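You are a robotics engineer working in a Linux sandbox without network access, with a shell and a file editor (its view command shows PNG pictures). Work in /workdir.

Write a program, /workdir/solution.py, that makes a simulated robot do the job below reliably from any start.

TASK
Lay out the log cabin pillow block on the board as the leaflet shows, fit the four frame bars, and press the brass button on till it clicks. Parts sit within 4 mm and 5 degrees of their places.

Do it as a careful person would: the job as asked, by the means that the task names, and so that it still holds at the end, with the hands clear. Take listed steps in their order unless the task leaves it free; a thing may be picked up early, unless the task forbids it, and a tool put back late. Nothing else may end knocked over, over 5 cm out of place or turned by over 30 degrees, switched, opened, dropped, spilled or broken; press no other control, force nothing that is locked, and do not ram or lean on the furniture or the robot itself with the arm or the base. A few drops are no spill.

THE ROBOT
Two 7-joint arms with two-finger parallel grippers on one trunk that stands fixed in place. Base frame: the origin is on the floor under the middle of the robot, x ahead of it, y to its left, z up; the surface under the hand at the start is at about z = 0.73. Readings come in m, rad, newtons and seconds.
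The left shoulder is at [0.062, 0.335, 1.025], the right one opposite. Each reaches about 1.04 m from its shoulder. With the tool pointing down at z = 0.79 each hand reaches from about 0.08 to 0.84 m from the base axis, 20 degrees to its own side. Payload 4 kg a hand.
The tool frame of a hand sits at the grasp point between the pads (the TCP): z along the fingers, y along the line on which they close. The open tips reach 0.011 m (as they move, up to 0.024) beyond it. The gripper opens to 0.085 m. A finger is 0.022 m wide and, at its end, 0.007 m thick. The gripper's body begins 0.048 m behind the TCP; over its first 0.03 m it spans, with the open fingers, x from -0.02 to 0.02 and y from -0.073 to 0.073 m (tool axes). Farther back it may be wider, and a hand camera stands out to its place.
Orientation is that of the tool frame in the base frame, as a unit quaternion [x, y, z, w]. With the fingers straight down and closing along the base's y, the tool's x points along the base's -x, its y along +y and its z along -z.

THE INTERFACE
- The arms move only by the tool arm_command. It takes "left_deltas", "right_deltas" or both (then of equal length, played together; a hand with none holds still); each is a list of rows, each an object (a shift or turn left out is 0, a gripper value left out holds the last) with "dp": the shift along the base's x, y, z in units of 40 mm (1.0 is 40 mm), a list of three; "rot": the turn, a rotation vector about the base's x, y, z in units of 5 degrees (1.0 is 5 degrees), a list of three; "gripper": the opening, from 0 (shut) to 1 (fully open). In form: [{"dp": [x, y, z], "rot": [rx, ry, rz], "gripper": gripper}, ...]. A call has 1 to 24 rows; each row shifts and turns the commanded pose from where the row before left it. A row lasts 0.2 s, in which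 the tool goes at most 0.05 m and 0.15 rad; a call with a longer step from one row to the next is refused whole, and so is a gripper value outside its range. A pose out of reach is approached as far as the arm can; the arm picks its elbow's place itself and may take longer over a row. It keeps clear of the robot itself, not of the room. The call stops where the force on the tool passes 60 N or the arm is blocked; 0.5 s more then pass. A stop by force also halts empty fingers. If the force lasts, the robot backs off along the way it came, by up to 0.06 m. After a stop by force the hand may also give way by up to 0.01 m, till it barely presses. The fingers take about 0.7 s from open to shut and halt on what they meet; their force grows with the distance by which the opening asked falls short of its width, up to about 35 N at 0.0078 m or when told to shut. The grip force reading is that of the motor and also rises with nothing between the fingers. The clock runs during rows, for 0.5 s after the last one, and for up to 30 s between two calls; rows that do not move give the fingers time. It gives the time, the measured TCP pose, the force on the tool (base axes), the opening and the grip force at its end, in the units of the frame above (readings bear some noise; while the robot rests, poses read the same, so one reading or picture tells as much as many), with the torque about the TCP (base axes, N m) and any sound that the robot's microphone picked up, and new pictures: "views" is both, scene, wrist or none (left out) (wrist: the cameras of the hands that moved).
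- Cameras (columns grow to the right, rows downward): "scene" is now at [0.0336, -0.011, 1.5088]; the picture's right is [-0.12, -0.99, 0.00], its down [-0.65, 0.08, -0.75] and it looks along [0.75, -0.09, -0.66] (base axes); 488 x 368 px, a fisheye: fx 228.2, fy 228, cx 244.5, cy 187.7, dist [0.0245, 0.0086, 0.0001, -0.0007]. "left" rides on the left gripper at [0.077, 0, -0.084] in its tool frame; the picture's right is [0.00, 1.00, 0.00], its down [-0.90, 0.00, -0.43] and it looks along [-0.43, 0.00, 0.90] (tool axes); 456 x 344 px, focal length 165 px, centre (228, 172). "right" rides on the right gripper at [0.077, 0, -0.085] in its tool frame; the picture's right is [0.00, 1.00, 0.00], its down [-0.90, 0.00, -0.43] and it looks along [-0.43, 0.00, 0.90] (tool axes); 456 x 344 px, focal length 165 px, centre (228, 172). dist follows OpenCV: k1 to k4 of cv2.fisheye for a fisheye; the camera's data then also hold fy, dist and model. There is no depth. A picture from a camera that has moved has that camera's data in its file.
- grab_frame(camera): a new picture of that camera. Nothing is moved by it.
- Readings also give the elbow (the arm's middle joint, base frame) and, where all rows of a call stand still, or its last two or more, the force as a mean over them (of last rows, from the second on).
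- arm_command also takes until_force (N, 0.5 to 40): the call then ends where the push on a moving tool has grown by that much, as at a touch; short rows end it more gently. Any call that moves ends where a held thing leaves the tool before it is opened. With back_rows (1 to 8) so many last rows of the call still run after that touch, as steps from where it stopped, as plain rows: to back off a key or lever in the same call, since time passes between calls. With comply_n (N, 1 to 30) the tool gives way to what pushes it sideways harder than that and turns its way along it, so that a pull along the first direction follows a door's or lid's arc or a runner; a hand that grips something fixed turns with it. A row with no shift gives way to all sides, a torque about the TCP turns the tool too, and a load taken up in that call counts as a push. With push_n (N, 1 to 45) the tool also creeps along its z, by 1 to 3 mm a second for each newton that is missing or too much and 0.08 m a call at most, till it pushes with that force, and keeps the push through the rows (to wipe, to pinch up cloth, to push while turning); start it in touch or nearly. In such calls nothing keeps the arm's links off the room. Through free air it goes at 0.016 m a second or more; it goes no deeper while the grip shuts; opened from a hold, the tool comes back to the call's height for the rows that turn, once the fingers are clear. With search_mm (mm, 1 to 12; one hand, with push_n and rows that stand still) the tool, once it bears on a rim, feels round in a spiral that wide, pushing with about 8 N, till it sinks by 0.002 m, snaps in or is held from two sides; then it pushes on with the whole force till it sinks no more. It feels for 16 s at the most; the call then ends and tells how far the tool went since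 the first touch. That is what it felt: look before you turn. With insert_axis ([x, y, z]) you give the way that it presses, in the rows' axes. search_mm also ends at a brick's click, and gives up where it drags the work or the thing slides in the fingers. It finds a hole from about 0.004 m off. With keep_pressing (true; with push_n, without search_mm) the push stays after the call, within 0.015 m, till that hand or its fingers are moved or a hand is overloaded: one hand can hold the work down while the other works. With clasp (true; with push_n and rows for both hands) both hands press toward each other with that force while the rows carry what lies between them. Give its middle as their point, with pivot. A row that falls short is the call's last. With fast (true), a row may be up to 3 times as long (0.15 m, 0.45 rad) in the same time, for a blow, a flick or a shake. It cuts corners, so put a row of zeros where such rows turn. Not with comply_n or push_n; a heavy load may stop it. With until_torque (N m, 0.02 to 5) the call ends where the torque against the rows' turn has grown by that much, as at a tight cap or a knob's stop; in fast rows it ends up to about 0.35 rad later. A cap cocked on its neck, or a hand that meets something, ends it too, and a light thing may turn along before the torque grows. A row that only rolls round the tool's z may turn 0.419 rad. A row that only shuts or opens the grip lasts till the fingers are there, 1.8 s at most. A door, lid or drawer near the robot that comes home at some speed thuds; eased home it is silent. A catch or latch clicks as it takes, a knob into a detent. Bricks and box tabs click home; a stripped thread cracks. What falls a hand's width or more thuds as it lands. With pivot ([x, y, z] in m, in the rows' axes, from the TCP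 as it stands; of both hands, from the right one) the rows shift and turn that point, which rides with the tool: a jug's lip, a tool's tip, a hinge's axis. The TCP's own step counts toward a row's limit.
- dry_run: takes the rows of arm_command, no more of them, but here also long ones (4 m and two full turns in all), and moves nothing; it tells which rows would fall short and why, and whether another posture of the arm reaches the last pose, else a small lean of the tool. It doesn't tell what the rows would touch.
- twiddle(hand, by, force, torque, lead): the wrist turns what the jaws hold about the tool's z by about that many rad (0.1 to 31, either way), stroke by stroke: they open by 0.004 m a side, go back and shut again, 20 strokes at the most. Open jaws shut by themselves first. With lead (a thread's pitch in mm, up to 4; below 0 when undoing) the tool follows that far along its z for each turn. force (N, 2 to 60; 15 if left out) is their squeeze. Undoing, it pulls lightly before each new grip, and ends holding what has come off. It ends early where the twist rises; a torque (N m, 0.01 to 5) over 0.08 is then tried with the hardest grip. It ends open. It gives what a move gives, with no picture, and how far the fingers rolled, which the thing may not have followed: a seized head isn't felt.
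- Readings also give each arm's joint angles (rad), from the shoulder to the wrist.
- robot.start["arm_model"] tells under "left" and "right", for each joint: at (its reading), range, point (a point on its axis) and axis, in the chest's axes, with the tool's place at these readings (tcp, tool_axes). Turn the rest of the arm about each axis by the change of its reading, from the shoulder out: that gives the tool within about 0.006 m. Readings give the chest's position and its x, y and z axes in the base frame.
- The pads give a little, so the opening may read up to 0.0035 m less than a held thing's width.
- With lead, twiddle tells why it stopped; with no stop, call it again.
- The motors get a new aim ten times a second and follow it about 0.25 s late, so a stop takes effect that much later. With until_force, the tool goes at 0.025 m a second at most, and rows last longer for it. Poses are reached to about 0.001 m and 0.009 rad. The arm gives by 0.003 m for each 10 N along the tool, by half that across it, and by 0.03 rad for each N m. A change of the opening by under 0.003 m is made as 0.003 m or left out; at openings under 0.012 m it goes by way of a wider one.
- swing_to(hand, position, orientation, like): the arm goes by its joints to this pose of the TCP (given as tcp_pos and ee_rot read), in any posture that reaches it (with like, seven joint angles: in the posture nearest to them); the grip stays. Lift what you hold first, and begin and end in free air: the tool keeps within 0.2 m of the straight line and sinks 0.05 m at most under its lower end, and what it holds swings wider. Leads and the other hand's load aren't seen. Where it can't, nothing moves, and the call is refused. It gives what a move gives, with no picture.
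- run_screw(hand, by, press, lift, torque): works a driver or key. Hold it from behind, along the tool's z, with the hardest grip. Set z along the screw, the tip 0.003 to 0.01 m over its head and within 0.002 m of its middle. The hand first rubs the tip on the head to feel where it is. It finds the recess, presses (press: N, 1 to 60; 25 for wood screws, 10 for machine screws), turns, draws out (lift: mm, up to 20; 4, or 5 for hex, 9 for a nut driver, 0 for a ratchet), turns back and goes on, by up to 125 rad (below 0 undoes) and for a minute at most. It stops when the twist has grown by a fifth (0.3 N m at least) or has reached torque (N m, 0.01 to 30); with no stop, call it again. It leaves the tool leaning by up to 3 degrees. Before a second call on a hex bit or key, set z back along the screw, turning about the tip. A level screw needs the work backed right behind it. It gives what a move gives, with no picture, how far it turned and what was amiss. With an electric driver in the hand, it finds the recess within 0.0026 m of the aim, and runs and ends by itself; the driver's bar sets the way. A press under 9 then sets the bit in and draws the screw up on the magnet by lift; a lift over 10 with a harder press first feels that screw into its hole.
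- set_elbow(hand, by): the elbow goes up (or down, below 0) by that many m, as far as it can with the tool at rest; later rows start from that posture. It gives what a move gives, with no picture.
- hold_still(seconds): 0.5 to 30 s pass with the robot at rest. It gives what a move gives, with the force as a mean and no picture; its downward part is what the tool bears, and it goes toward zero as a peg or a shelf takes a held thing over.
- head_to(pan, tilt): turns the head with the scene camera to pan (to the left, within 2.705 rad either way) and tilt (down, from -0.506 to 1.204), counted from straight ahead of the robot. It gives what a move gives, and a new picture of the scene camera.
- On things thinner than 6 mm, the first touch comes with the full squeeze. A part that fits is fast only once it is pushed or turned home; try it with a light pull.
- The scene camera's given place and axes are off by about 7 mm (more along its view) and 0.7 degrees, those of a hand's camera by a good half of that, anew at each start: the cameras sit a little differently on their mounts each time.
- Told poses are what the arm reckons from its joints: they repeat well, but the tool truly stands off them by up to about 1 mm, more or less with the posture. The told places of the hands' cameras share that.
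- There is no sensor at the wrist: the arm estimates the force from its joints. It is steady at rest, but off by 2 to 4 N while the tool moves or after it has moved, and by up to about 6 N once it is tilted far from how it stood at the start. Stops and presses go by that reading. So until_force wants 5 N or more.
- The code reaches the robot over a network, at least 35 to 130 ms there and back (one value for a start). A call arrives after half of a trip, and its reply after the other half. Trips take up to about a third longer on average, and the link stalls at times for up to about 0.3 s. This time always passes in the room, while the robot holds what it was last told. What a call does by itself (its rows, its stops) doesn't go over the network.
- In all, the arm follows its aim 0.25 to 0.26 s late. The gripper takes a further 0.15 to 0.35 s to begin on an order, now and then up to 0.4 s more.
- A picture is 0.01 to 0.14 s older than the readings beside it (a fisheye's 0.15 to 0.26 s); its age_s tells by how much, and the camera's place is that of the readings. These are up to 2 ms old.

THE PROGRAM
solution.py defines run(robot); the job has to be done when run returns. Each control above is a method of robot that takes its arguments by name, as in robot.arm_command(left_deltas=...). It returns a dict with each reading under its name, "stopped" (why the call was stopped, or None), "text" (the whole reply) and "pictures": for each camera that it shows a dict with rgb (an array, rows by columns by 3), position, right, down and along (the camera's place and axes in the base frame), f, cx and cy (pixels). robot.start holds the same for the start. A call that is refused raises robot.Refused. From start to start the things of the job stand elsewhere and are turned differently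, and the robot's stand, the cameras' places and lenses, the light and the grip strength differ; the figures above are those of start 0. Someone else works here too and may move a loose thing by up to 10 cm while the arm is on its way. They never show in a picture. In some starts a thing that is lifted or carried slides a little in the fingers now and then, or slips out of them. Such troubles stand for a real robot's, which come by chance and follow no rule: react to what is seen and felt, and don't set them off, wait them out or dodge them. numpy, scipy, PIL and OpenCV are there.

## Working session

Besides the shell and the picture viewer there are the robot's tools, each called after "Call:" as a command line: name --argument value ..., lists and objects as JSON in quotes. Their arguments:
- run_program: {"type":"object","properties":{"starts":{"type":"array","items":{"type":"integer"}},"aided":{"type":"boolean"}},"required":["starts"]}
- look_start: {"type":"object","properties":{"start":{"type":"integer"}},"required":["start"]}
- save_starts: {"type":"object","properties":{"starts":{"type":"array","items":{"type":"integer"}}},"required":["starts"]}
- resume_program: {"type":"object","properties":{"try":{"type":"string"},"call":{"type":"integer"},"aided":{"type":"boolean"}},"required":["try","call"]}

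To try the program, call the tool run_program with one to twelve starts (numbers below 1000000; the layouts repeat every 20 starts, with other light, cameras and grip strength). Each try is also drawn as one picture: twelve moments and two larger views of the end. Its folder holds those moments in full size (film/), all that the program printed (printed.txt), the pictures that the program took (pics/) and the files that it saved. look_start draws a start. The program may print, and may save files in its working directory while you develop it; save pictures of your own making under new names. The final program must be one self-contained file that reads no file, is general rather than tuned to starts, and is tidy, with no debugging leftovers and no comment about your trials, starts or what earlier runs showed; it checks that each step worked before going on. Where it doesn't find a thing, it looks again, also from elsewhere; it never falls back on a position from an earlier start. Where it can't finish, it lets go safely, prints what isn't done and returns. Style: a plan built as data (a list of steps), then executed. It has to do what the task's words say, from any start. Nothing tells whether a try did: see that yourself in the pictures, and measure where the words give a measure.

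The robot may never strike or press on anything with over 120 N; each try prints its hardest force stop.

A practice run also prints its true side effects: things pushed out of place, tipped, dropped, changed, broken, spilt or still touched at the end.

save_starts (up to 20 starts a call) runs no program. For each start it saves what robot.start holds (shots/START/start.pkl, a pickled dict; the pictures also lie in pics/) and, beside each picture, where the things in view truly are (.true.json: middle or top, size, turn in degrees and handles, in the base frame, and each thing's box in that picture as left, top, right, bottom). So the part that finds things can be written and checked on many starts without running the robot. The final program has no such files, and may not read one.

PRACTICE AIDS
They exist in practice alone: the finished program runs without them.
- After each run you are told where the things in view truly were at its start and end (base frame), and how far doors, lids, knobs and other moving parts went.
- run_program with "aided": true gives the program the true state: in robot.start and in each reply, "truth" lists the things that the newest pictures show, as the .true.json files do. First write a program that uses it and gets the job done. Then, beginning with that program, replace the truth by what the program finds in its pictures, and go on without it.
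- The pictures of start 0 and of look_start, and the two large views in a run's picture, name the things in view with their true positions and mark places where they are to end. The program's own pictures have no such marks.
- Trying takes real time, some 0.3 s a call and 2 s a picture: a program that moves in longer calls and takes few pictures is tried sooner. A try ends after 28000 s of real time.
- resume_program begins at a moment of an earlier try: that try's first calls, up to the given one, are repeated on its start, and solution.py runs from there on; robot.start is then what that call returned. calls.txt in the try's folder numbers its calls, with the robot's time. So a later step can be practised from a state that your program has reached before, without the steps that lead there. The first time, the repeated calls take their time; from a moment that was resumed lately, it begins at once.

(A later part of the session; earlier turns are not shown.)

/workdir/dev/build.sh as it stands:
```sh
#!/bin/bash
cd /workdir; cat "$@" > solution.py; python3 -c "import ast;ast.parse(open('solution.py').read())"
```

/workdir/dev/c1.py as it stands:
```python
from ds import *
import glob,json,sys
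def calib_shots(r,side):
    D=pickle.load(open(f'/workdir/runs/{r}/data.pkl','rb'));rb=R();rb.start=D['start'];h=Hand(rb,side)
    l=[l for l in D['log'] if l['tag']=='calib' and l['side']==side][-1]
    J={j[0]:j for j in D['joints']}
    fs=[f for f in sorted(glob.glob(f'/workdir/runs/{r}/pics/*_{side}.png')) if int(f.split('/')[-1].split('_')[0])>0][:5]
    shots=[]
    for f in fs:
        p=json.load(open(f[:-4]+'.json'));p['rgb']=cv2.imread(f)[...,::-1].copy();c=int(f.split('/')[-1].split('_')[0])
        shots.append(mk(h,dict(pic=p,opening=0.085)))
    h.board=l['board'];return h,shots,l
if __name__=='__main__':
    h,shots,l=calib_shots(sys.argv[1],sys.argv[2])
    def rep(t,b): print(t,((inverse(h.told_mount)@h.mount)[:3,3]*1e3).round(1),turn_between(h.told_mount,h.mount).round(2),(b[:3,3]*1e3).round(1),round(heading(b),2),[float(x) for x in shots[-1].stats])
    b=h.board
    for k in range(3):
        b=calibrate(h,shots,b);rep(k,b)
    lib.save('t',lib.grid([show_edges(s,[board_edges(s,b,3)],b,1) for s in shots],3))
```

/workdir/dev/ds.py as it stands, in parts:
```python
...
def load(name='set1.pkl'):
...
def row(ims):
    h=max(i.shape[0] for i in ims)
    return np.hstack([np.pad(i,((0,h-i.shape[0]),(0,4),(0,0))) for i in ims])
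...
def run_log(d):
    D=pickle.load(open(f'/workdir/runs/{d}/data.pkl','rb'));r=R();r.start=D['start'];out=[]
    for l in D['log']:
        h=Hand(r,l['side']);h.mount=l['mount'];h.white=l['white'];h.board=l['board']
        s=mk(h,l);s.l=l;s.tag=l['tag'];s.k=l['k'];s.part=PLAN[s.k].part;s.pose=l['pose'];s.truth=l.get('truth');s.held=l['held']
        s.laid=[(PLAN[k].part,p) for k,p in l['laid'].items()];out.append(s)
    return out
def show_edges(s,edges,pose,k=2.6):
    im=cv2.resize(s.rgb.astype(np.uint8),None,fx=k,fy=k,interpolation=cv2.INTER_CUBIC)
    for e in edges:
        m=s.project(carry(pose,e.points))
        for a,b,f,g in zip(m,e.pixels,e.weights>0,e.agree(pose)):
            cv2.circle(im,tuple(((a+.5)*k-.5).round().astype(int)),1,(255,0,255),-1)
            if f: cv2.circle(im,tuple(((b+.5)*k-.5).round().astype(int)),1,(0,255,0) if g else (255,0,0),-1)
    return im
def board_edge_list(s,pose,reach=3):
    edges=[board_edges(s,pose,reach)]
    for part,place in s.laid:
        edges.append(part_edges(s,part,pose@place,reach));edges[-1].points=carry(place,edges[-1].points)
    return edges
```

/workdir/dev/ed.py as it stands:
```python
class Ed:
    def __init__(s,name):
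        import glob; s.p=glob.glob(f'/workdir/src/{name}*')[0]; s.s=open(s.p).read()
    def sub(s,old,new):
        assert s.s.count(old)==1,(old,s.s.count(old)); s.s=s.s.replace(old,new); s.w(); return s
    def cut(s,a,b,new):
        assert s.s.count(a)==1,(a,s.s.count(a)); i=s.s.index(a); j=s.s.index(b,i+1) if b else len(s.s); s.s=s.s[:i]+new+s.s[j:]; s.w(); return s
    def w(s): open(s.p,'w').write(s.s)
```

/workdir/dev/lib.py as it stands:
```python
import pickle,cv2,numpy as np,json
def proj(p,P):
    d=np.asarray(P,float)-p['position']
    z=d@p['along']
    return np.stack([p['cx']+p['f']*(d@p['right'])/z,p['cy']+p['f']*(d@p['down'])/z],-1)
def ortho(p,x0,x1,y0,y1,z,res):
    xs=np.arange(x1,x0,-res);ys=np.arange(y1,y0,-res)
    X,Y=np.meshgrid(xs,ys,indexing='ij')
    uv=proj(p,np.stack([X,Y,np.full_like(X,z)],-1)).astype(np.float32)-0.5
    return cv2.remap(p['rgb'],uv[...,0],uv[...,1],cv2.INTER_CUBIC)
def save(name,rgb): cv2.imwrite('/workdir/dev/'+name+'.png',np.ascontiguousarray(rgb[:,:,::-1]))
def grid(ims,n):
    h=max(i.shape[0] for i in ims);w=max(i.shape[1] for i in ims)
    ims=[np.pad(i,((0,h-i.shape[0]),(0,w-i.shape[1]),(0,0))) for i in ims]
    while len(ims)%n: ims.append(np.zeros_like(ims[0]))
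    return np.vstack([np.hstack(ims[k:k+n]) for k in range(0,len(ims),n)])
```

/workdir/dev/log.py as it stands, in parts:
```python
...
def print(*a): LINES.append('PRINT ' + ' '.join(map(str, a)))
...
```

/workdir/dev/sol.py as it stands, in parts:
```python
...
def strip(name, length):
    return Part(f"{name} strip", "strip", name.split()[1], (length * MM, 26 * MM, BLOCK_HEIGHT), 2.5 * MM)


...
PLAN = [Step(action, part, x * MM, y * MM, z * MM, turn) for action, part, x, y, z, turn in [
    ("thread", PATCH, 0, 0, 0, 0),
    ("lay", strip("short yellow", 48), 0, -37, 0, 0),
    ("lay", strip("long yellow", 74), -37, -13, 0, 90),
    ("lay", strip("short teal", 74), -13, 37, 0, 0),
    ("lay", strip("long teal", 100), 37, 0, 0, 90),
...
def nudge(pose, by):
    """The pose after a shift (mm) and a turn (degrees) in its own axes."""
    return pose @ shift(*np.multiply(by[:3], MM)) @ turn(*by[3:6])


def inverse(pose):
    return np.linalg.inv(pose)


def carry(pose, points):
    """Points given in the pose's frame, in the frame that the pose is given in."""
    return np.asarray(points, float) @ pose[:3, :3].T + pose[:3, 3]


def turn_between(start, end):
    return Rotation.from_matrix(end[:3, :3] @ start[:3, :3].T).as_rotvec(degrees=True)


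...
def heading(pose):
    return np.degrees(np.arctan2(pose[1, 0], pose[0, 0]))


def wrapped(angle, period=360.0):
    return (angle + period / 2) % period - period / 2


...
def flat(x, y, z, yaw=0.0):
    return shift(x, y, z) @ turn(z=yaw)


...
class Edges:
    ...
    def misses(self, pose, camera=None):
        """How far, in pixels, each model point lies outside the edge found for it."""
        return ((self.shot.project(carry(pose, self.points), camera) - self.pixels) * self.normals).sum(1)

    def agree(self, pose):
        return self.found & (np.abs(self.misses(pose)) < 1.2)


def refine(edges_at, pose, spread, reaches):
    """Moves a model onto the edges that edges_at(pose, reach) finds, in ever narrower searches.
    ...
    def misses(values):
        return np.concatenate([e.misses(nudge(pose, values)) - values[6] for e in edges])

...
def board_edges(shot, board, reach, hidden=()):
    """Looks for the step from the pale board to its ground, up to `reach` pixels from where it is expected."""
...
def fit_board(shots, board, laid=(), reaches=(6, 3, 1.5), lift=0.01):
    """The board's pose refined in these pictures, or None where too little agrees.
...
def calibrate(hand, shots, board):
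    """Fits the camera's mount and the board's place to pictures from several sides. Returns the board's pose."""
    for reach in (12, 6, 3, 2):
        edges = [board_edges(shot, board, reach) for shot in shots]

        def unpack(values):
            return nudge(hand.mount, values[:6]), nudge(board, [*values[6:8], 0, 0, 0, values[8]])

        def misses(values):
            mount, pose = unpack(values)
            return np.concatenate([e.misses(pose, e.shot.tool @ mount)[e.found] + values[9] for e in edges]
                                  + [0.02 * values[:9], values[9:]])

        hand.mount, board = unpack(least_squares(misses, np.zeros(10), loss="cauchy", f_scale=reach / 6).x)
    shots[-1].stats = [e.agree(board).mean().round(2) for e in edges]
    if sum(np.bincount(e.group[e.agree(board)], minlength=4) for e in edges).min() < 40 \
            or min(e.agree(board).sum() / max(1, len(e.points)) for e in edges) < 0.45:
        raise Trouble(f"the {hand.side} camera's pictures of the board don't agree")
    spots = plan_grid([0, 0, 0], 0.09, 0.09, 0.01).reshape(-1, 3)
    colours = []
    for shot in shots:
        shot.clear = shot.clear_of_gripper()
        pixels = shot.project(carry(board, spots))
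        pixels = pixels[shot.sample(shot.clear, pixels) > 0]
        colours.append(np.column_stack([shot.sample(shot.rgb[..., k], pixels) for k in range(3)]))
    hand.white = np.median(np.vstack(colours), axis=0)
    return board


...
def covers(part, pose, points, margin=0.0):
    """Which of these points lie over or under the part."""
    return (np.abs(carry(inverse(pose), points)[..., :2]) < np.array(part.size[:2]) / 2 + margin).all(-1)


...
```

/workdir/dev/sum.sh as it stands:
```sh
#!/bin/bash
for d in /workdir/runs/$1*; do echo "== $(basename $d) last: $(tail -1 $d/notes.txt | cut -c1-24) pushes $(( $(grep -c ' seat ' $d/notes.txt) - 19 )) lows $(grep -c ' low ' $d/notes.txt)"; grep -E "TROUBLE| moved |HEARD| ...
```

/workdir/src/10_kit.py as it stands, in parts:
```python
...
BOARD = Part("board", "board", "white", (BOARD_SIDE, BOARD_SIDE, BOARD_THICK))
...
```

View /workdir/dev/t.png

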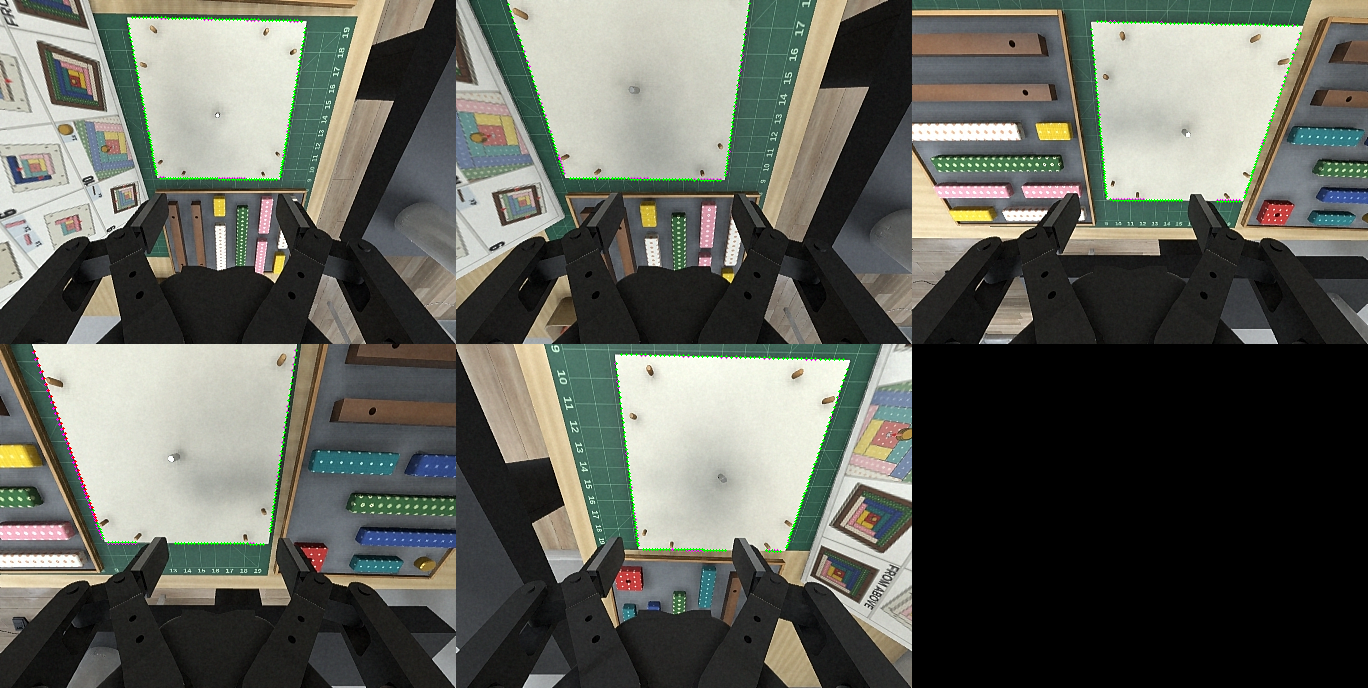

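```bash
cd /workdir/dev; cat > c2.py <<'E'
from c1 import *
# residuals per picture and side, and the effect of freeing the focal length / radial distortion
for r,side in [('024_start101','left'),('024_start101','right'),('024_start111','left'),('024_start112','right'),('023_start8','right'),('023_start10','left')]:
    h,shots,l=calib_shots(r,side);b=calibrate(h,shots,h.board)
    E=[board_edges(s,b,4) for s in shots]
    print(r,side,'f',shots[0].focal,[[round(float(np.median(e.misses(b)[e.found&(e.group==g)])),1) if (e.found&(e.group==g)).sum()>5 else None for g in range(4)] for e in E])
    f0=shots[0].focal
    def res(v,free):
        out=[]
        for e in E:
            cam=e.shot.tool@nudge(h.mount,v[:6]);P=carry(inverse(cam),carry(nudge(b,[*v[6:8],0,0,0,v[8]]),e.points));u=P[:,:2]/P[:,2:]
            px=e.shot.centre+v[12:14]*free[2]+f0*(1+v[10]*free[0]/100)*u*(1+free[1]*v[11]/100*(u*u).sum(1,keepdims=True))
            out.append((((px-e.pixels)*e.normals).sum(1)+v[9])[e.found])
        return np.concatenate(out+[0.02*v[:9],v[9:10],0.01*v[10:]])
    for free in ((0,0,0),(1,0,0),(1,1,1)):
        o=least_squares(res,np.zeros(14),args=(free,),loss='cauchy',f_scale=0.5)
        print('   ',free,'rms %.3f'%np.sqrt(np.mean(np.minimum(o.fun**2,4))),((inverse(h.told_mount)@nudge(h.mount,o.x[:6]))[:3,3]*1e3).round(1),o.x[9:].round(2))
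E
python3 c2.py
```

```text
024_start101 left f 164.9 [[-0.0, -0.1, -0.1, -0.1], [-0.4, -0.3, 0.2, None], [0.1, -0.0, -0.3, -0.1], [None, 1.3, 0.4, -0.2], [-0.0, -0.2, -0.1, 0.1]]
    (0, 0, 0) rms 0.302 [  3.7   5.2 -14.2] [0.44 0.   0.   0.   0.  ]
    (1, 0, 0) rms 0.301 [  3.8   5.3 -13.8] [ 0.49 -0.23  0.    0.    0.  ]
    (1, 1, 1) rms 0.313 [  3.2   5.4 -14.4] [ 0.22  0.27 -0.3  -0.52  1.21]
024_start101 right f 164.9 [[-0.1, 0.0, -0.1, 0.1], [-0.2, None, 0.3, 0.2], [0.2, 0.1, -0.1, -0.2], [None, -0.3, -0.3, 0.2], [-0.1, 0.0, 0.0, -0.2]]
    (0, 0, 0) rms 0.187 [-2.2  1.4 -5.6] [0.03 0.   0.   0.   0.  ]
    (1, 0, 0) rms 0.187 [-2.2  1.5 -5.3] [ 0.04 -0.14  0.    0.    0.  ]
    (1, 1, 1) rms 0.182 [-2.1  1.  -4.4] [ 0.03 -0.35 -0.2   0.16 -0.32]
024_start111 left f 164.9 [[-0.2, -0.3, -0.4, -0.2], [-0.3, -0.1, -0.1, None], [None, 0.0, -0.3, -0.2], [None, -0.1, -0.0, -0.1], [-0.1, None, -0.1, -0.1]]
    (0, 0, 0) rms 0.141 [0.6 1.  7.2] [0.15 0.   0.   0.   0.  ]
    (1, 0, 0) rms 0.136 [0.4 0.3 5.7] [0.05 0.71 0.   0.   0.  ]
    (1, 1, 1) rms 0.117 [1.  1.1 5.3] [0.16 0.64 0.18 0.54 0.36]
024_start112 right f 164.9 [[0.0, 0.1, 0.0, 0.0], [0.2, None, 0.1, 0.2], [0.1, 0.0, 0.1, 0.2], [None, 0.3, 0.2, 0.0], [0.2, 0.2, 0.2, 0.2]]
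    (0, 0, 0) rms 0.133 [ 7.3 -1.6 -4.9] [-0.14  0.    0.    0.    0.  ]
    (1, 0, 0) rms 0.128 [ 7.3 -1.8 -5.8] [-0.18  0.42  0.    0.    0.  ]
    (1, 1, 1) rms 0.124 [ 7.4 -1.5 -6.4] [-0.21  0.64  0.1  -0.04  0.33]
023_start8 right f 164.9 [[-0.4, -0.1, -0.2, -0.0], [-0.2, None, 0.0, -0.1], [0.0, -0.1, -0.3, -0.2], [None, -0.4, -0.4, 0.1], [-0.2, -0.1, -0.2, -0.5]]
    (0, 0, 0) rms 0.191 [ 0.3  0.2 -2.3] [0.19 0.   0.   0.   0.  ]
    (1, 0, 0) rms 0.190 [ 0.3  0.3 -2. ] [ 0.21 -0.17  0.    0.    0.  ]
    (1, 1, 1) rms 0.176 [ 1.  -0.2 -1.6] [-0.    0.03 -0.26  0.68  0.15]
023_start10 left f 164.9 [[-0.1, -0.1, -0.1, -0.1], [-0.2, 0.0, -0.2, None], [-0.1, -0.1, -0.0, -0.1], [None, -0.0, -0.2, 0.0], [-0.1, 0.0, -0.1, -0.1]]
    (0, 0, 0) rms 0.120 [-1.  -0.1 -2. ] [0.09 0.   0.   0.   0.  ]
    (1, 0, 0) rms 0.120 [-1.  -0.2 -2.3] [0.08 0.15 0.   0.   0.  ]
    (1, 1, 1) rms 0.119 [-0.8 -0.2 -2.4] [ 0.16  0.07  0.08  0.16 -0.19]
```

```bash
cd /workdir/dev; grep -n "^11 l" ../runs/024_start101/notes.txt | sed -n 1,14p | cut -c1-150; cat > c3.py <<'E'
from ds import *
import sys
S=run_log(sys.argv[1]);ims=[]
for i in map(int,sys.argv[2:]):
    s=S[i];b=fit_board([s],s.hand.board,s.laid)
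    E=board_edge_list(s,b)
    tb=[t for t in s.truth if 'board' in t['name']]
    print(i,(s.tool[:3,3]*1e3).round(),round(heading(s.tool)),s.tool[:3,2].round(2),(b[:3,3]*1e3).round(1),round(heading(b),2),tb[0]['centre'] if tb else None,[round(float(np.median(E[0].misses(b)[E[0].found&(E[0].group==g)])),1) if (E[0].found&(E[0].group==g)).sum()>5 else None for g in range(4)])
    ims.append(show_edges(s,E,b,1.4))
lib.save('t',lib.grid(ims,2))
E
python3 c3.py 024_start101 $(grep "^11 l" ../runs/024_start101/notes.txt | grep -E " (view|loose) " | sed 's/.*#//' | head -4)
```

```text
200:11 l t559 c226 board  [1.2, 0.0, 0.0] [0.0, -0.0, 0.0] ((0.76), (461.0)) #74
201:11 l t559 c226 view   [507.6, 190.6, 750.0] yaw -0.2 pitch 0.0 ((1.0), 0.93) #74
202:11 l t562 c227 loose  [507.6, 190.4, 750.0] yaw -0.1 pitch 0.0 *100/76/93 78/63/2 100/77/92 59/96/93 0/92/95 #75
203:11 l t562 c227 found  [507.6, 190.4, 750.0] yaw -0.1 pitch 0.0 *100/76/93 78/63/2 100/77/92 59/96/93 0/92/95 #75
204:11 l t562 c227 board  [-0.1, -0.1, 0.0] [-0.0, -0.0, 0.0] ((0.67), (702.0)) #75
205:11 l t562 c227 seat   [-2.3, 0.6, 0.0] [-0.0, -0.0, 0.1] ((0.67), (702.0)) #75
206:11 l t573 c235 pushed [-2.3, -0.0, 0.9] [0.2, 0.2, 0.1] ('None', [-2.1, -0.4, -0.8], 0.0)
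227:11 l t628 c261 board  [-1.3, 0.0, 0.0] [0.0, 0.0, -0.2] ((0.71), (316.0)) #82
228:11 l t628 c261 view   [507.3, 190.7, 750.0] yaw -0.3 pitch 0.0 ((1.0), 0.93) #82
229:11 l t631 c262 loose  [506.7, 190.7, 750.0] yaw -0.3 pitch -0.0 *99/78/93 62/64/6 98/78/96 48/87/-3 0/99/78 #83
230:11 l t631 c262 found  [506.7, 190.7, 750.0] yaw -0.3 pitch -0.0 *99/78/93 62/64/6 98/78/96 48/87/-3 0/99/78 #83
231:11 l t631 c262 board  [-0.0, -0.1, 0.0] [-0.0, 0.0, 0.0] ((0.62), (483.0)) #83
232:11 l t631 c262 seat   [-3.4, 0.8, 0.0] [0.0, 0.0, 0.0] ((0.62), (483.0)) #83
233:11 l t639 c267 pushed [-1.3, 0.7, 0.5] [-0.2, 0.1, 0.0] ('None', [-1.4, 0.6, 0.0], 0.0)
74 [495. 148. 859.] 0 [-0. -0. -1.] [522.5 100.8 742. ] -0.29 [0.522, 0.102, 0.748] [None, -0.6, -0.7, -0.6]
75 [507. 190. 814.] 0 [-0. -0. -1.] [521.3 100.4 742. ] -0.18 [0.522, 0.102, 0.748] [None, -1.1, None, -1.1]
82 [497. 150. 858.] 0 [-0.   -0.01 -1.  ] [522.6 100.9 742. ] -0.36 [0.522, 0.101, 0.748] [-0.6, -0.5, -0.7, -0.5]
83 [508. 190. 813.] 0 [-0. -0. -1.] [522.4 100.3 742. ] -0.26 [0.522, 0.101, 0.748] [None, -1.0, None, -1.1]
```

View /workdir/dev/t.png

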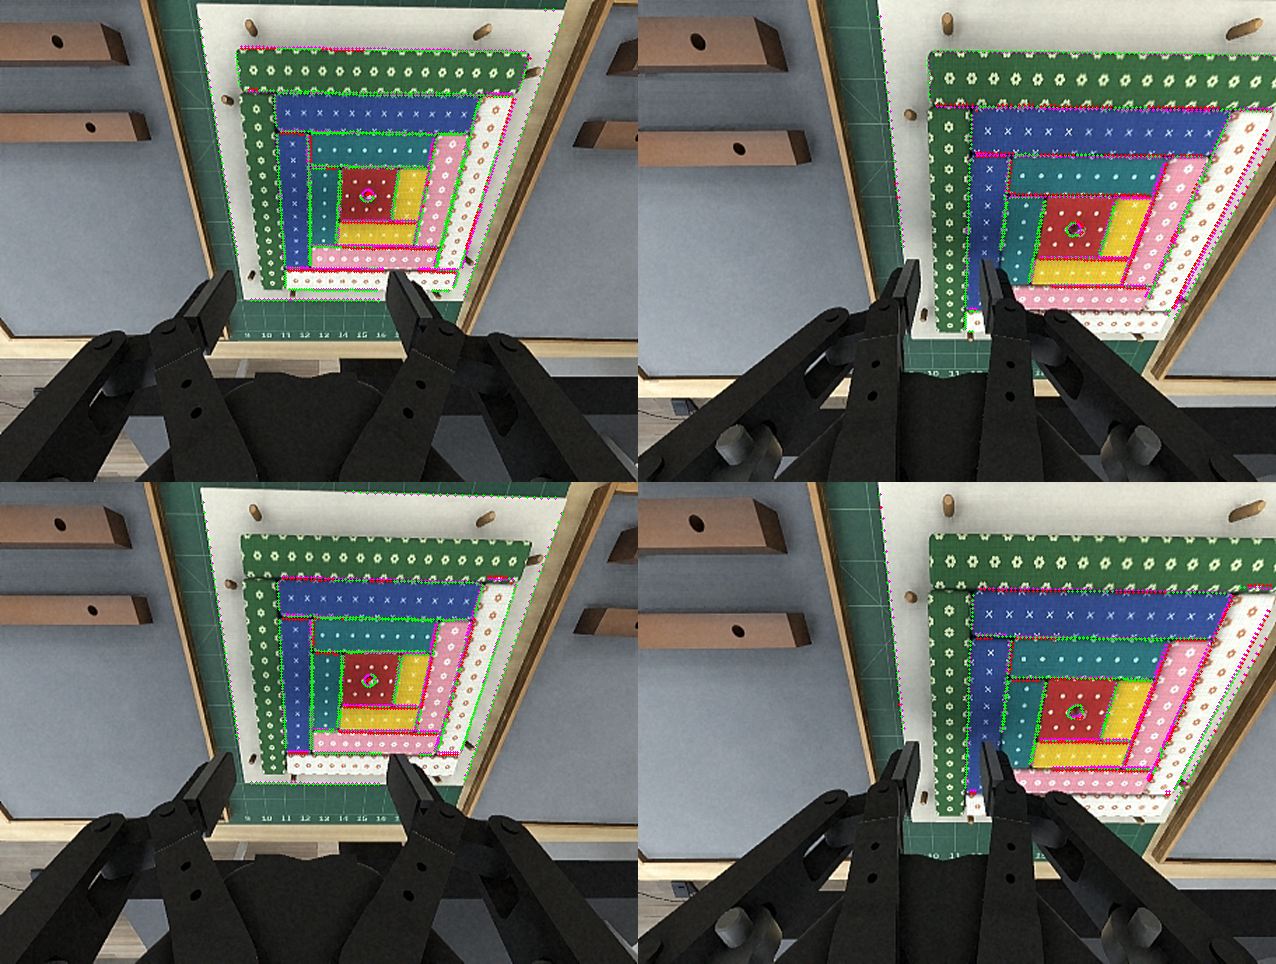

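```bash
cd /workdir/dev; cat > c4.py <<'E'
from c1 import *
def fitm(h,E,b,boards=False):
    def res(v):
        out=[e.misses(nudge(b,[*v[6:8],0,0,0,v[8]]),e.shot.tool@nudge(h.mount,v[:6]))[e.found]+v[9] for e in E]
        return np.concatenate(out+[0.02*v[:9],v[9:10]])
    o=least_squares(res,np.zeros(10),loss='cauchy',f_scale=0.4);m=nudge(h.mount,o.x[:6])
    return 'rms %.3f'%np.sqrt(np.mean(np.minimum(o.fun**2,4))),((inverse(h.told_mount)@m)[:3,3]*1e3).round(1),turn_between(h.told_mount,m).round(2),o.x[6:].round(2)
r,side=sys.argv[1:3]
h,shots,l=calib_shots(r,side);h.mount=l['mount'];b=h.board
E=[board_edges(s,b,4) for s in shots]
print('all',*fitm(h,E,b))
for k in range(5): print('w/o',k,*fitm(h,E[:k]+E[k+1:],b))
S=[s for s in run_log(r) if s.hand.side==side and s.tag in('board','loose') and 0<s.k<9 and s.held is None and covers(BOARD,s.hand.board,s.tool[:3,3])]
E2=[board_edges(s,b,4) for s in S];print('later',len(S),*fitm(h,E2,b));print('both',*fitm(h,E+E2,b))
for f in sorted(glob.glob(f'/workdir/runs/{r}/pics/*_{side}.json'))[1:6]: print(json.load(open(f)).get('age_s'),end=' ')
for s in shots: print((s.tool[:3,3]*1e3).round(1),round(heading(s.tool),2),s.tool[:3,2].round(4))
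D=pickle.load(open(f'/workdir/runs/{r}/data.pkl','rb'))
for j in D['joints'][5:12]: print(j[0],j[1])
E
python3 c4.py 024_start101 left
```

```text
all rms 0.393 [  3.1   4.8 -13.1] [-0.25  0.18 -0.64] [-0.98 -0.25 -0.01  0.14]
w/o 0 rms 0.417 [  4.    5.7 -14.4] [-0.03  0.25 -0.53] [-0.99 -0.17 -0.16  0.5 ]
w/o 1 rms 0.250 [  3.5   6.  -14.2] [-0.09  0.26 -0.85] [-1.   -0.2   0.17  0.49]
w/o 2 rms 0.255 [  4.1   5.4 -15.3] [-0.09  0.09 -0.17] [-0.66 -0.44 -0.5   0.79]
w/o 3 rms 0.211 [  3.2   4.4 -12.5] [-0.27  0.16 -0.53] [-1.16 -0.25 -0.11 -0.08]
w/o 4 rms 0.283 [  4.    3.8 -15.4] [-0.04 -0.08 -0.72] [-0.48 -0.59  0.06  0.63]
later 8 rms 0.186 [  3.3   5.2 -12.8] [-0.27  0.24 -0.71] [-0.26 -0.15  0.08  0.06]
both rms 0.387 [  3.3   5.2 -13. ] [-0.22  0.23 -0.95] [-0.43 -0.08  0.31  0.16]
0.079 0.089 0.089 0.096 0.109 [508.8 146.5 951.2] -90.01 [-2.e-04  3.e-04 -1.e+00]
[465.8 182.6 881. ] -90.03 [ 3.e-04 -7.e-04 -1.e+00]
[495.7 172.5 901.2] -0.13 [-5.2e-03  6.0e-04 -1.0e+00]
[465.2  42.1 860.4] -0.21 [-0.0011 -0.003  -1.    ]
[465.7  71.6 880.1] 90.01 [ 9.0e-04 -2.9e-03 -1.0e+00]
6 [-0.182, 0.405, 0.112, 1.492, -0.047, 1.246, 1.871]
7 [0.393, 0.497, 0.01, 1.511, -0.003, 1.131, 1.189]
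8 [0.346, 0.483, 0.0, 1.805, 0.0, 0.85, 1.225]
9 [0.618, 0.534, 0.414, 1.674, -0.244, 0.99, -0.117]
10 [0.855, 0.653, 0.387, 1.607, -0.29, 0.937, -0.363]
11 [1.066, 0.681, 0.817, 1.658, -0.559, 1.049, -1.646]
12 [0.632, 0.707, 0.323, 1.789, -0.325, 0.702, -0.126]
```

```bash
cd /workdir/dev; cat > c5.py <<'E'
from c1 import *
def fitm(h,E,b,wb,wn):
    n=len(E)
    def res(v):
        nz=v[10:].reshape(-1,6)
        out=[e.misses(nudge(b,[*v[6:8],0,0,0,v[8]]),nudge(e.shot.tool,nz[i] if wn else np.zeros(6))@nudge(h.mount,v[:6]))[e.found]+v[9] for i,e in enumerate(E)]
        m=np.concatenate(out);m=np.sign(m)*0.4*np.sqrt(np.log1p((m/0.4)**2))
        return np.concatenate([m,0.02*v[:9],wb*v[9:10],(wn*nz*[1,1,1,4,4,4]).ravel()])
    o=least_squares(res,np.zeros(10+6*n*(wn>0)));return nudge(h.mount,o.x[:6]),o.x[9]
out=[]
for d in sorted(glob.glob('/workdir/runs/02[0-9]*/data.pkl'))+sorted(glob.glob('/workdir/runs/019*/data.pkl')):
  r=d.split('/')[-2]
  if r[:3] in('021','022'): continue
  SS=run_log(r)
  for side in ('left','right'):
    try: h,shots,l=calib_shots(r,side)
    except Exception: continue
    S=[s for s in SS if s.hand.side==side and s.tag in('board','loose') and 0<s.k<13 and s.held is None and covers(BOARD,s.hand.board,s.tool[:3,3])][:14]
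    if len(S)<4: continue
    h.mount=S[0].hand.mount;b=flat(*h.board[:2,3],S[0].hand.board[2,3],heading(h.board));b0=b
    b=calibrate(h,shots,b);E=[board_edges(s,b,3) for s in shots];row=[]
    for wb,wn in ((1,0),(100,0),(10,0),(4,1),(10,1),(4,2)):
        m,bias=fitm(h,E,b,wb,wn);dz=[]
        for s in S:
            s.hand.mount=m
            p,e=refine(lambda p,reach:[board_edges(s,p,reach)],s.hand.board,(30,30,30,.01,.01,20),(3,1.5))
            g=np.bincount(e[0].group[e[0].agree(p)],minlength=4)>10
            if g[0]&g[2] or g[1]&g[3]: dz.append((p[2,3]-s.hand.board[2,3])*1e3)
        row.append(np.median(dz))
    print(r,side[0],np.round(row,1));out.append(row)
print('mean',np.mean(out,0).round(2),'sd',np.std(out,0).round(2))
E
time python3 c5.py
```

```text
023_start10 l [0.4 0.2 0.3 0.2 0.2 0.2]
023_start10 r [-0.1 -0.4 -0.3 -0.3 -0.4 -0.2]
023_start13 l [-0.5 -0.2 -0.3 -0.   0.  -0. ]
023_start13 r [-0.2 -0.1 -0.1 -0.1 -0.1 -0.2]
023_start8 l [-0.  -0.1 -0.1 -0.  -0.1 -0. ]
023_start8 r [ 0.3 -0.1  0.  -0.2 -0.3 -0.1]
024_start101 l [ 0.1 -0.2 -0.1  0.2  0.1  0.5]
024_start101 r [-0.5 -0.6 -0.6 -0.5 -0.6 -0.6]
024_start111 l [-0.4 -0.7 -0.6 -0.9 -0.9 -0.7]
024_start111 r [-0.6 -0.8 -0.7 -0.9 -0.9 -0.7]
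024_start112 l [ 0.1 -0.2 -0.1 -0.1 -0.2 -0. ]
024_start112 r [-0.4 -0.1 -0.2 -0.1 -0.1 -0.1]
024_start114 l [ 0.5 -0.1  0.1 -0.1 -0.1 -0. ]
024_start114 r [-0.4 -0.2 -0.3 -0.1 -0.1 -0. ]
mean [-0.14 -0.26 -0.21 -0.21 -0.25 -0.14] sd [0.34 0.26 0.27 0.32 0.34 0.32]
real	0m43.839s
user	0m49.541s
sys	0m1.799s
```

```bash
cd /workdir/dev; cat > e.py <<'E'
from ed import Ed
Ed('50').sub('''            return np.concatenate([e.misses(pose, e.shot.tool @ mount)[e.found] + values[9] for e in edges]
                                  + [0.02 * values[:9], values[9:]])
''','''            return np.concatenate([e.misses(pose, e.shot.tool @ mount)[e.found] for e in edges] + [0.02 * values])
''').sub("np.zeros(10), loss","np.zeros(9), loss")
E
python3 e.py; cd ..; cat src/[0-8]*.py > dev/sol.py; dev/build.sh src/[0-9]*.py dev/log.py
cat > dev/score.py <<'E'
# usage: paste the "truly, at the end" line into a file; prints worst offsets
import re,sys,numpy as np
from sol import PLAN,wrapped
for line in sys.stdin:
    T=[(n.strip(),np.array(eval(c)),float(y)) for n,c,y in re.findall(r'([a-z ]+) middle (\[[^\]]+\]), turned (-?[\d.]+)',line)]
    if not T: continue
    b=T[0];yaw=wrapped(b[2],90);c,s=np.cos(np.radians(yaw)),np.sin(np.radians(yaw));out=[]
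    for i,(n,p,y) in enumerate(T[1:]):
        d=(p-b[1])[:2]*1e3;d=np.array([c*d[0]+s*d[1],-s*d[0]+c*d[1]])
        st=PLAN[i] if i<13 else min(PLAN[13:17],key=lambda t:np.hypot(t.x*1e3-d[0],t.y*1e3-d[1]))
        out.append((np.hypot(st.x*1e3-d[0],st.y*1e3-d[1]),abs(wrapped(y-yaw-st.turn,90 if i==0 else 180)),p[2]))
    o=np.array(out);print('worst %.1f mm (part %d), %.0f deg, z %.3f-%.3f'%(o[:,0].max(),o[:,0].argmax(),o[:,1].max(),o[:,2].min(),o[:,2].max()))
E
grep -rl "truly" runs/024_start101 | head
```

```text
(no output)
```

Call:
run_program --starts '[115,116,117,118,119]' --aided true

```text
start 115: the program ran to its end; ended at 816 s after 340 calls; force stops 0; side effects: none; picture: runs/026_start115/film.png
truly, at the start (base frame, m): patchwork board middle [0.464, 0.04, 0.748], turned -90.0 degrees; middle patch middle [0.343, -0.163, 0.745], turned -91.0 degrees; short calico strip middle [0.466, 0.247, 0.745], turned -90.0 degrees; long calico strip middle [0.31, 0.438, 0.745], turned -90.0 degrees; short calico strip middle [0.31, -0.27, 0.745], turned -90.0 degrees; long calico strip middle [0.466, -0.174, 0.745], turned -90.0 degrees; short calico strip middle [0.362, 0.274, 0.745], turned -90.0 degrees; long calico strip middle [0.362, 0.413, 0.745], turned -90.0 degrees; short calico strip middle [0.466, -0.313, 0.745], turned -90.0 degrees; long calico strip middle [0.362, -0.3, 0.745], turned -90.0 degrees; short calico strip middle [0.31, 0.3, 0.745], turned -90.0 degrees; long calico strip middle [0.466, 0.387, 0.745], turned -90.0 degrees; short calico strip middle [0.414, -0.28, 0.745], turned -90.0 degrees; long calico strip middle [0.414, 0.35, 0.745], turned -90.0 degrees; frame bar middle [0.518, 0.35, 0.746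], turned -90.0 degrees; frame bar middle [0.518, -0.25, 0.746], turned -90.0 degrees
truly, at the end (base frame, m): patchwork board middle [0.466, 0.041, 0.748], turned -90.0 degrees; middle patch middle [0.466, 0.041, 0.75], turned -90.0 degrees; short calico strip middle [0.466, 0.004, 0.75], turned 0.0 degrees; long calico strip middle [0.429, 0.028, 0.75], turned -90.0 degrees; short calico strip middle [0.452, 0.078, 0.75], turned 180.0 degrees; long calico strip middle [0.502, 0.041, 0.75], turned -90.0 degrees; short calico strip middle [0.465, -0.022, 0.75], turned 0.0 degrees; long calico strip middle [0.403, 0.028, 0.75], turned -90.0 degrees; short calico strip middle [0.452, 0.104, 0.75], turned 180.0 degrees; long calico strip middle [0.528, 0.041, 0.75], turned -90.0 degrees; short calico strip middle [0.466, -0.048, 0.75], turned 0.0 degrees; long calico strip middle [0.377, 0.028, 0.75], turned -90.0 degrees; short calico strip middle [0.453, 0.131, 0.75], turned -180.0 degrees; long calico strip middle [0.555, 0.04, 0.75], turned -90.0 degrees; frame bar middle [0.456, 0.154, 0.751], turned 0.0 degrees; frame bar middle [0.475, -0.072, 0.751], turned 180.0 degrees
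['PRINT All done.'] troubles 0 moved 1

start 116: the program ran to its end; ended at 829 s after 334 calls; force stops 0; side effects: none; picture: runs/026_start116/film.png
truly, at the start (base frame, m): patchwork board middle [0.477, -0.051, 0.748], turned -90.0 degrees; middle patch middle [0.369, -0.255, 0.745], turned -90.0 degrees; short calico strip middle [0.516, 0.147, 0.745], turned -90.0 degrees; long calico strip middle [0.36, 0.338, 0.745], turned -90.0 degrees; short calico strip middle [0.36, -0.37, 0.745], turned -90.0 degrees; long calico strip middle [0.516, -0.274, 0.745], turned -90.0 degrees; short calico strip middle [0.412, 0.174, 0.745], turned -90.0 degrees; long calico strip middle [0.412, 0.313, 0.745], turned -90.0 degrees; short calico strip middle [0.516, -0.413, 0.745], turned -90.0 degrees; long calico strip middle [0.412, -0.4, 0.745], turned -90.0 degrees; short calico strip middle [0.36, 0.2, 0.745], turned -90.0 degrees; long calico strip middle [0.516, 0.287, 0.745], turned -90.0 degrees; short calico strip middle [0.464, -0.38, 0.745], turned -90.0 degrees; long calico strip middle [0.464, 0.25, 0.745], turned -90.0 degrees; frame bar middle [0.568, 0.25, 0.746], turned -90.0 degrees; frame bar middle [0.568, -0.35, 0.746], turned -90.0 degrees
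truly, at the end (base frame, m): patchwork board middle [0.477, -0.051, 0.748], turned -90.0 degrees; middle patch middle [0.477, -0.051, 0.75], turned -90.0 degrees; short calico strip middle [0.477, -0.087, 0.75], turned 0.0 degrees; long calico strip middle [0.44, -0.063, 0.75], turned -90.0 degrees; short calico strip middle [0.464, -0.014, 0.75], turned 180.0 degrees; long calico strip middle [0.514, -0.05, 0.75], turned -90.0 degrees; short calico strip middle [0.477, -0.113, 0.75], turned 0.0 degrees; long calico strip middle [0.414, -0.063, 0.75], turned -90.0 degrees; short calico strip middle [0.463, 0.013, 0.75], turned -180.0 degrees; long calico strip middle [0.539, -0.05, 0.75], turned -90.0 degrees; short calico strip middle [0.477, -0.139, 0.75], turned 0.0 degrees; long calico strip middle [0.387, -0.064, 0.75], turned -90.0 degrees; short calico strip middle [0.463, 0.039, 0.75], turned -180.0 degrees; long calico strip middle [0.565, -0.051, 0.75], turned -90.0 degrees; frame bar middle [0.59, -0.04, 0.751], turned -90.0 degrees; frame bar middle [0.487, -0.164, 0.751], turned -180.0 degrees
['PRINT All done.'] troubles 0 moved 0

start 117: the program ran to its end; ended at 977 s after 399 calls; force stops 0; side effects: none; picture: runs/026_start117/film.png
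truly, at the start (base frame, m): patchwork board middle [0.469, 0.051, 0.748], turned -92.0 degrees; middle patch middle [0.347, -0.147, 0.745], turned -98.0 degrees; short calico strip middle [0.466, 0.247, 0.745], turned -90.0 degrees; long calico strip middle [0.31, 0.438, 0.745], turned -90.0 degrees; short calico strip middle [0.315, -0.258, 0.745], turned -90.0 degrees; long calico strip middle [0.471, -0.163, 0.745], turned -90.0 degrees; short calico strip middle [0.362, 0.274, 0.745], turned -90.0 degrees; long calico strip middle [0.362, 0.413, 0.745], turned -90.0 degrees; short calico strip middle [0.471, -0.302, 0.745], turned -90.0 degrees; long calico strip middle [0.367, -0.288, 0.745], turned -90.0 degrees; short calico strip middle [0.31, 0.3, 0.745], turned -90.0 degrees; long calico strip middle [0.466, 0.387, 0.745], turned -90.0 degrees; short calico strip middle [0.418, -0.248, 0.745], turned 82.0 degrees; long calico strip middle [0.414, 0.35, 0.745], turned -90.0 degrees; frame bar middle [0.518, 0.35, 0.746], turned -90.0 degrees; frame bar middle [0.523, -0.239, 0.746], turned -90.0 degrees
truly, at the end (base frame, m): patchwork board middle [0.466, 0.051, 0.748], turned -92.0 degrees; middle patch middle [0.466, 0.052, 0.75], turned -92.0 degrees; short calico strip middle [0.464, 0.015, 0.75], turned -2.0 degrees; long calico strip middle [0.428, 0.04, 0.75], turned -92.0 degrees; short calico strip middle [0.454, 0.089, 0.75], turned 178.0 degrees; long calico strip middle [0.502, 0.051, 0.75], turned -92.0 degrees; short calico strip middle [0.463, -0.011, 0.75], turned -2.0 degrees; long calico strip middle [0.402, 0.042, 0.75], turned -92.0 degrees; short calico strip middle [0.455, 0.115, 0.75], turned 178.0 degrees; long calico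 strip middle [0.528, 0.05, 0.75], turned -92.0 degrees; short calico strip middle [0.461, -0.037, 0.75], turned -2.0 degrees; long calico strip middle [0.376, 0.042, 0.75], turned -92.0 degrees; short calico strip middle [0.457, 0.141, 0.75], turned -2.0 degrees; long calico strip middle [0.555, 0.048, 0.75], turned -92.0 degrees; frame bar middle [0.353, 0.045, 0.751], turned -92.0 degrees; frame bar middle [0.472, -0.061, 0.751], turned 178.0 degrees
['PRINT All done.'] troubles 0 moved 0

start 118: the program ran to its end; ended at 879 s after 359 calls; force stops 0; side effects: none; picture: runs/026_start118/film.png
truly, at the start (base frame, m): patchwork board middle [0.541, -0.014, 0.748], turned -91.0 degrees; middle patch middle [0.419, -0.205, 0.745], turned -90.0 degrees; short calico strip middle [0.554, 0.186, 0.745], turned -10.0 degrees; long calico strip middle [0.396, 0.386, 0.745], turned -90.0 degrees; short calico strip middle [0.41, -0.32, 0.745], turned -90.0 degrees; long calico strip middle [0.566, -0.224, 0.745], turned -90.0 degrees; short calico strip middle [0.449, 0.222, 0.745], turned -90.0 degrees; long calico strip middle [0.448, 0.361, 0.745], turned -90.0 degrees; short calico strip middle [0.566, -0.363, 0.745], turned -90.0 degrees; long calico strip middle [0.462, -0.35, 0.745], turned -90.0 degrees; short calico strip middle [0.396, 0.248, 0.745], turned -90.0 degrees; long calico strip middle [0.552, 0.336, 0.745], turned -90.0 degrees; short calico strip middle [0.514, -0.33, 0.745], turned -90.0 degrees; long calico strip middle [0.5, 0.299, 0.745], turned -90.0 degrees; frame bar middle [0.613, 0.289, 0.746], turned -91.0 degrees; frame bar middle [0.848, -0.305, 0.739], turned -95.0 degrees
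truly, at the end (base frame, m): patchwork board middle [0.543, -0.014, 0.748], turned -90.0 degrees; middle patch middle [0.543, -0.014, 0.75], turned -91.0 degrees; short calico strip middle [0.543, -0.051, 0.75], turned -1.0 degrees; long calico strip middle [0.507, -0.026, 0.75], turned -91.0 degrees; short calico strip middle [0.531, 0.023, 0.75], turned 179.0 degrees; long calico strip middle [0.58, -0.014, 0.75], turned -91.0 degrees; short calico strip middle [0.543, -0.077, 0.75], turned -1.0 degrees; long calico strip middle [0.481, -0.026, 0.75], turned -91.0 degrees; short calico strip middle [0.531, 0.049, 0.75], turned 179.0 degrees; long calico strip middle [0.606, -0.014, 0.75], turned -91.0 degrees; short calico strip middle [0.543, -0.102, 0.75], turned -1.0 degrees; long calico strip middle [0.455, -0.026, 0.75], turned -91.0 degrees; short calico strip middle [0.531, 0.075, 0.75], turned 179.0 degrees; long calico strip middle [0.632, -0.014, 0.75], turned -91.0 degrees; frame bar middle [0.43, -0.023, 0.751], turned -90.0 degrees; frame bar middle [0.534, 0.1, 0.751], turned 179.0 degrees
['PRINT All done.'] troubles 0 moved 1

start 119: the program ran to its end; ended at 991 s after 393 calls; force stops 0; side effects: none; picture: runs/026_start119/film.png
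truly, at the start (base frame, m): patchwork board middle [0.485, 0.057, 0.748], turned -91.0 degrees; middle patch middle [0.412, -0.143, 0.745], turned 10.0 degrees; short calico strip middle [0.467, 0.249, 0.745], turned -88.0 degrees; long calico strip middle [0.304, 0.433, 0.745], turned -88.0 degrees; short calico strip middle [0.31, -0.27, 0.745], turned -90.0 degrees; long calico strip middle [0.466, -0.174, 0.745], turned -90.0 degrees; short calico strip middle [0.362, 0.272, 0.745], turned -88.0 degrees; long calico strip middle [0.357, 0.41, 0.745], turned -88.0 degrees; short calico strip middle [0.466, -0.313, 0.745], turned -90.0 degrees; long calico strip middle [0.362, -0.3, 0.745], turned -90.0 degrees; short calico strip middle [0.309, 0.296, 0.745], turned -88.0 degrees; long calico strip middle [0.461, 0.388, 0.745], turned -88.0 degrees; short calico strip middle [0.414, -0.28, 0.745], turned -90.0 degrees; long calico strip middle [0.411, 0.349, 0.745], turned -88.0 degrees; frame bar middle [0.515, 0.353, 0.746], turned -88.0 degrees; frame bar middle [0.518, -0.25, 0.746], turned -90.0 degrees
truly, at the end (base frame, m): patchwork board middle [0.389, 0.059, 0.748], turned -91.0 degrees; middle patch middle [0.388, 0.06, 0.75], turned -1.0 degrees; short calico strip middle [0.387, 0.022, 0.75], turned -1.0 degrees; long calico strip middle [0.351, 0.046, 0.75], turned -91.0 degrees; short calico strip middle [0.375, 0.097, 0.75], turned 179.0 degrees; long calico strip middle [0.425, 0.059, 0.75], turned -91.0 degrees; short calico strip middle [0.387, -0.004, 0.75], turned -1.0 degrees; long calico strip middle [0.325, 0.047, 0.75], turned -91.0 degrees; short calico strip middle [0.375, 0.123, 0.75], turned 179.0 degrees; long calico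 strip middle [0.45, 0.058, 0.75], turned -91.0 degrees; short calico strip middle [0.386, -0.03, 0.75], turned -1.0 degrees; long calico strip middle [0.298, 0.048, 0.75], turned -91.0 degrees; short calico strip middle [0.378, 0.149, 0.75], turned 179.0 degrees; long calico strip middle [0.477, 0.058, 0.75], turned -91.0 degrees; frame bar middle [0.502, 0.068, 0.751], turned -91.0 degrees; frame bar middle [0.397, -0.053, 0.751], turned 179.0 degrees
['PRINT All done.'] troubles 1 moved 0
```

```bash
cd /workdir; dev/sum.sh 026 150
```

```text
== 026_start115 last: PRINT All done. pushes 3 lows 18
 5 l t270 c113 view   #29
 7 r t347 c144 view   #41
 7 r t347 c144 moved  [477.1, -284.8, 745.0] yaw 90.0 pitch 0.0 ((0.28), 0.53) #41
== 026_start116 last: PRINT All done. pushes 3 lows 18
== 026_start117 last: PRINT All done. pushes 15 lows 18
== 026_start118 last: PRINT All done. pushes 3 lows 22
16 r t766 c304 view   #95
16 r t766 c304 moved  [847.3, -310.5, 746.1] yaw 84.0 pitch 0.0 ((0.32), 0.56) #95
== 026_start119 last: PRINT All done. pushes 12 lows 18
-1 r t51 c17 TROUBLE the board isn't where it was seen before #1
14 r t801 c318 board  #107
16 r t875 c343 view   #114
16 r t875 c343 found  #114
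16 l t890 c347 view   #115
```

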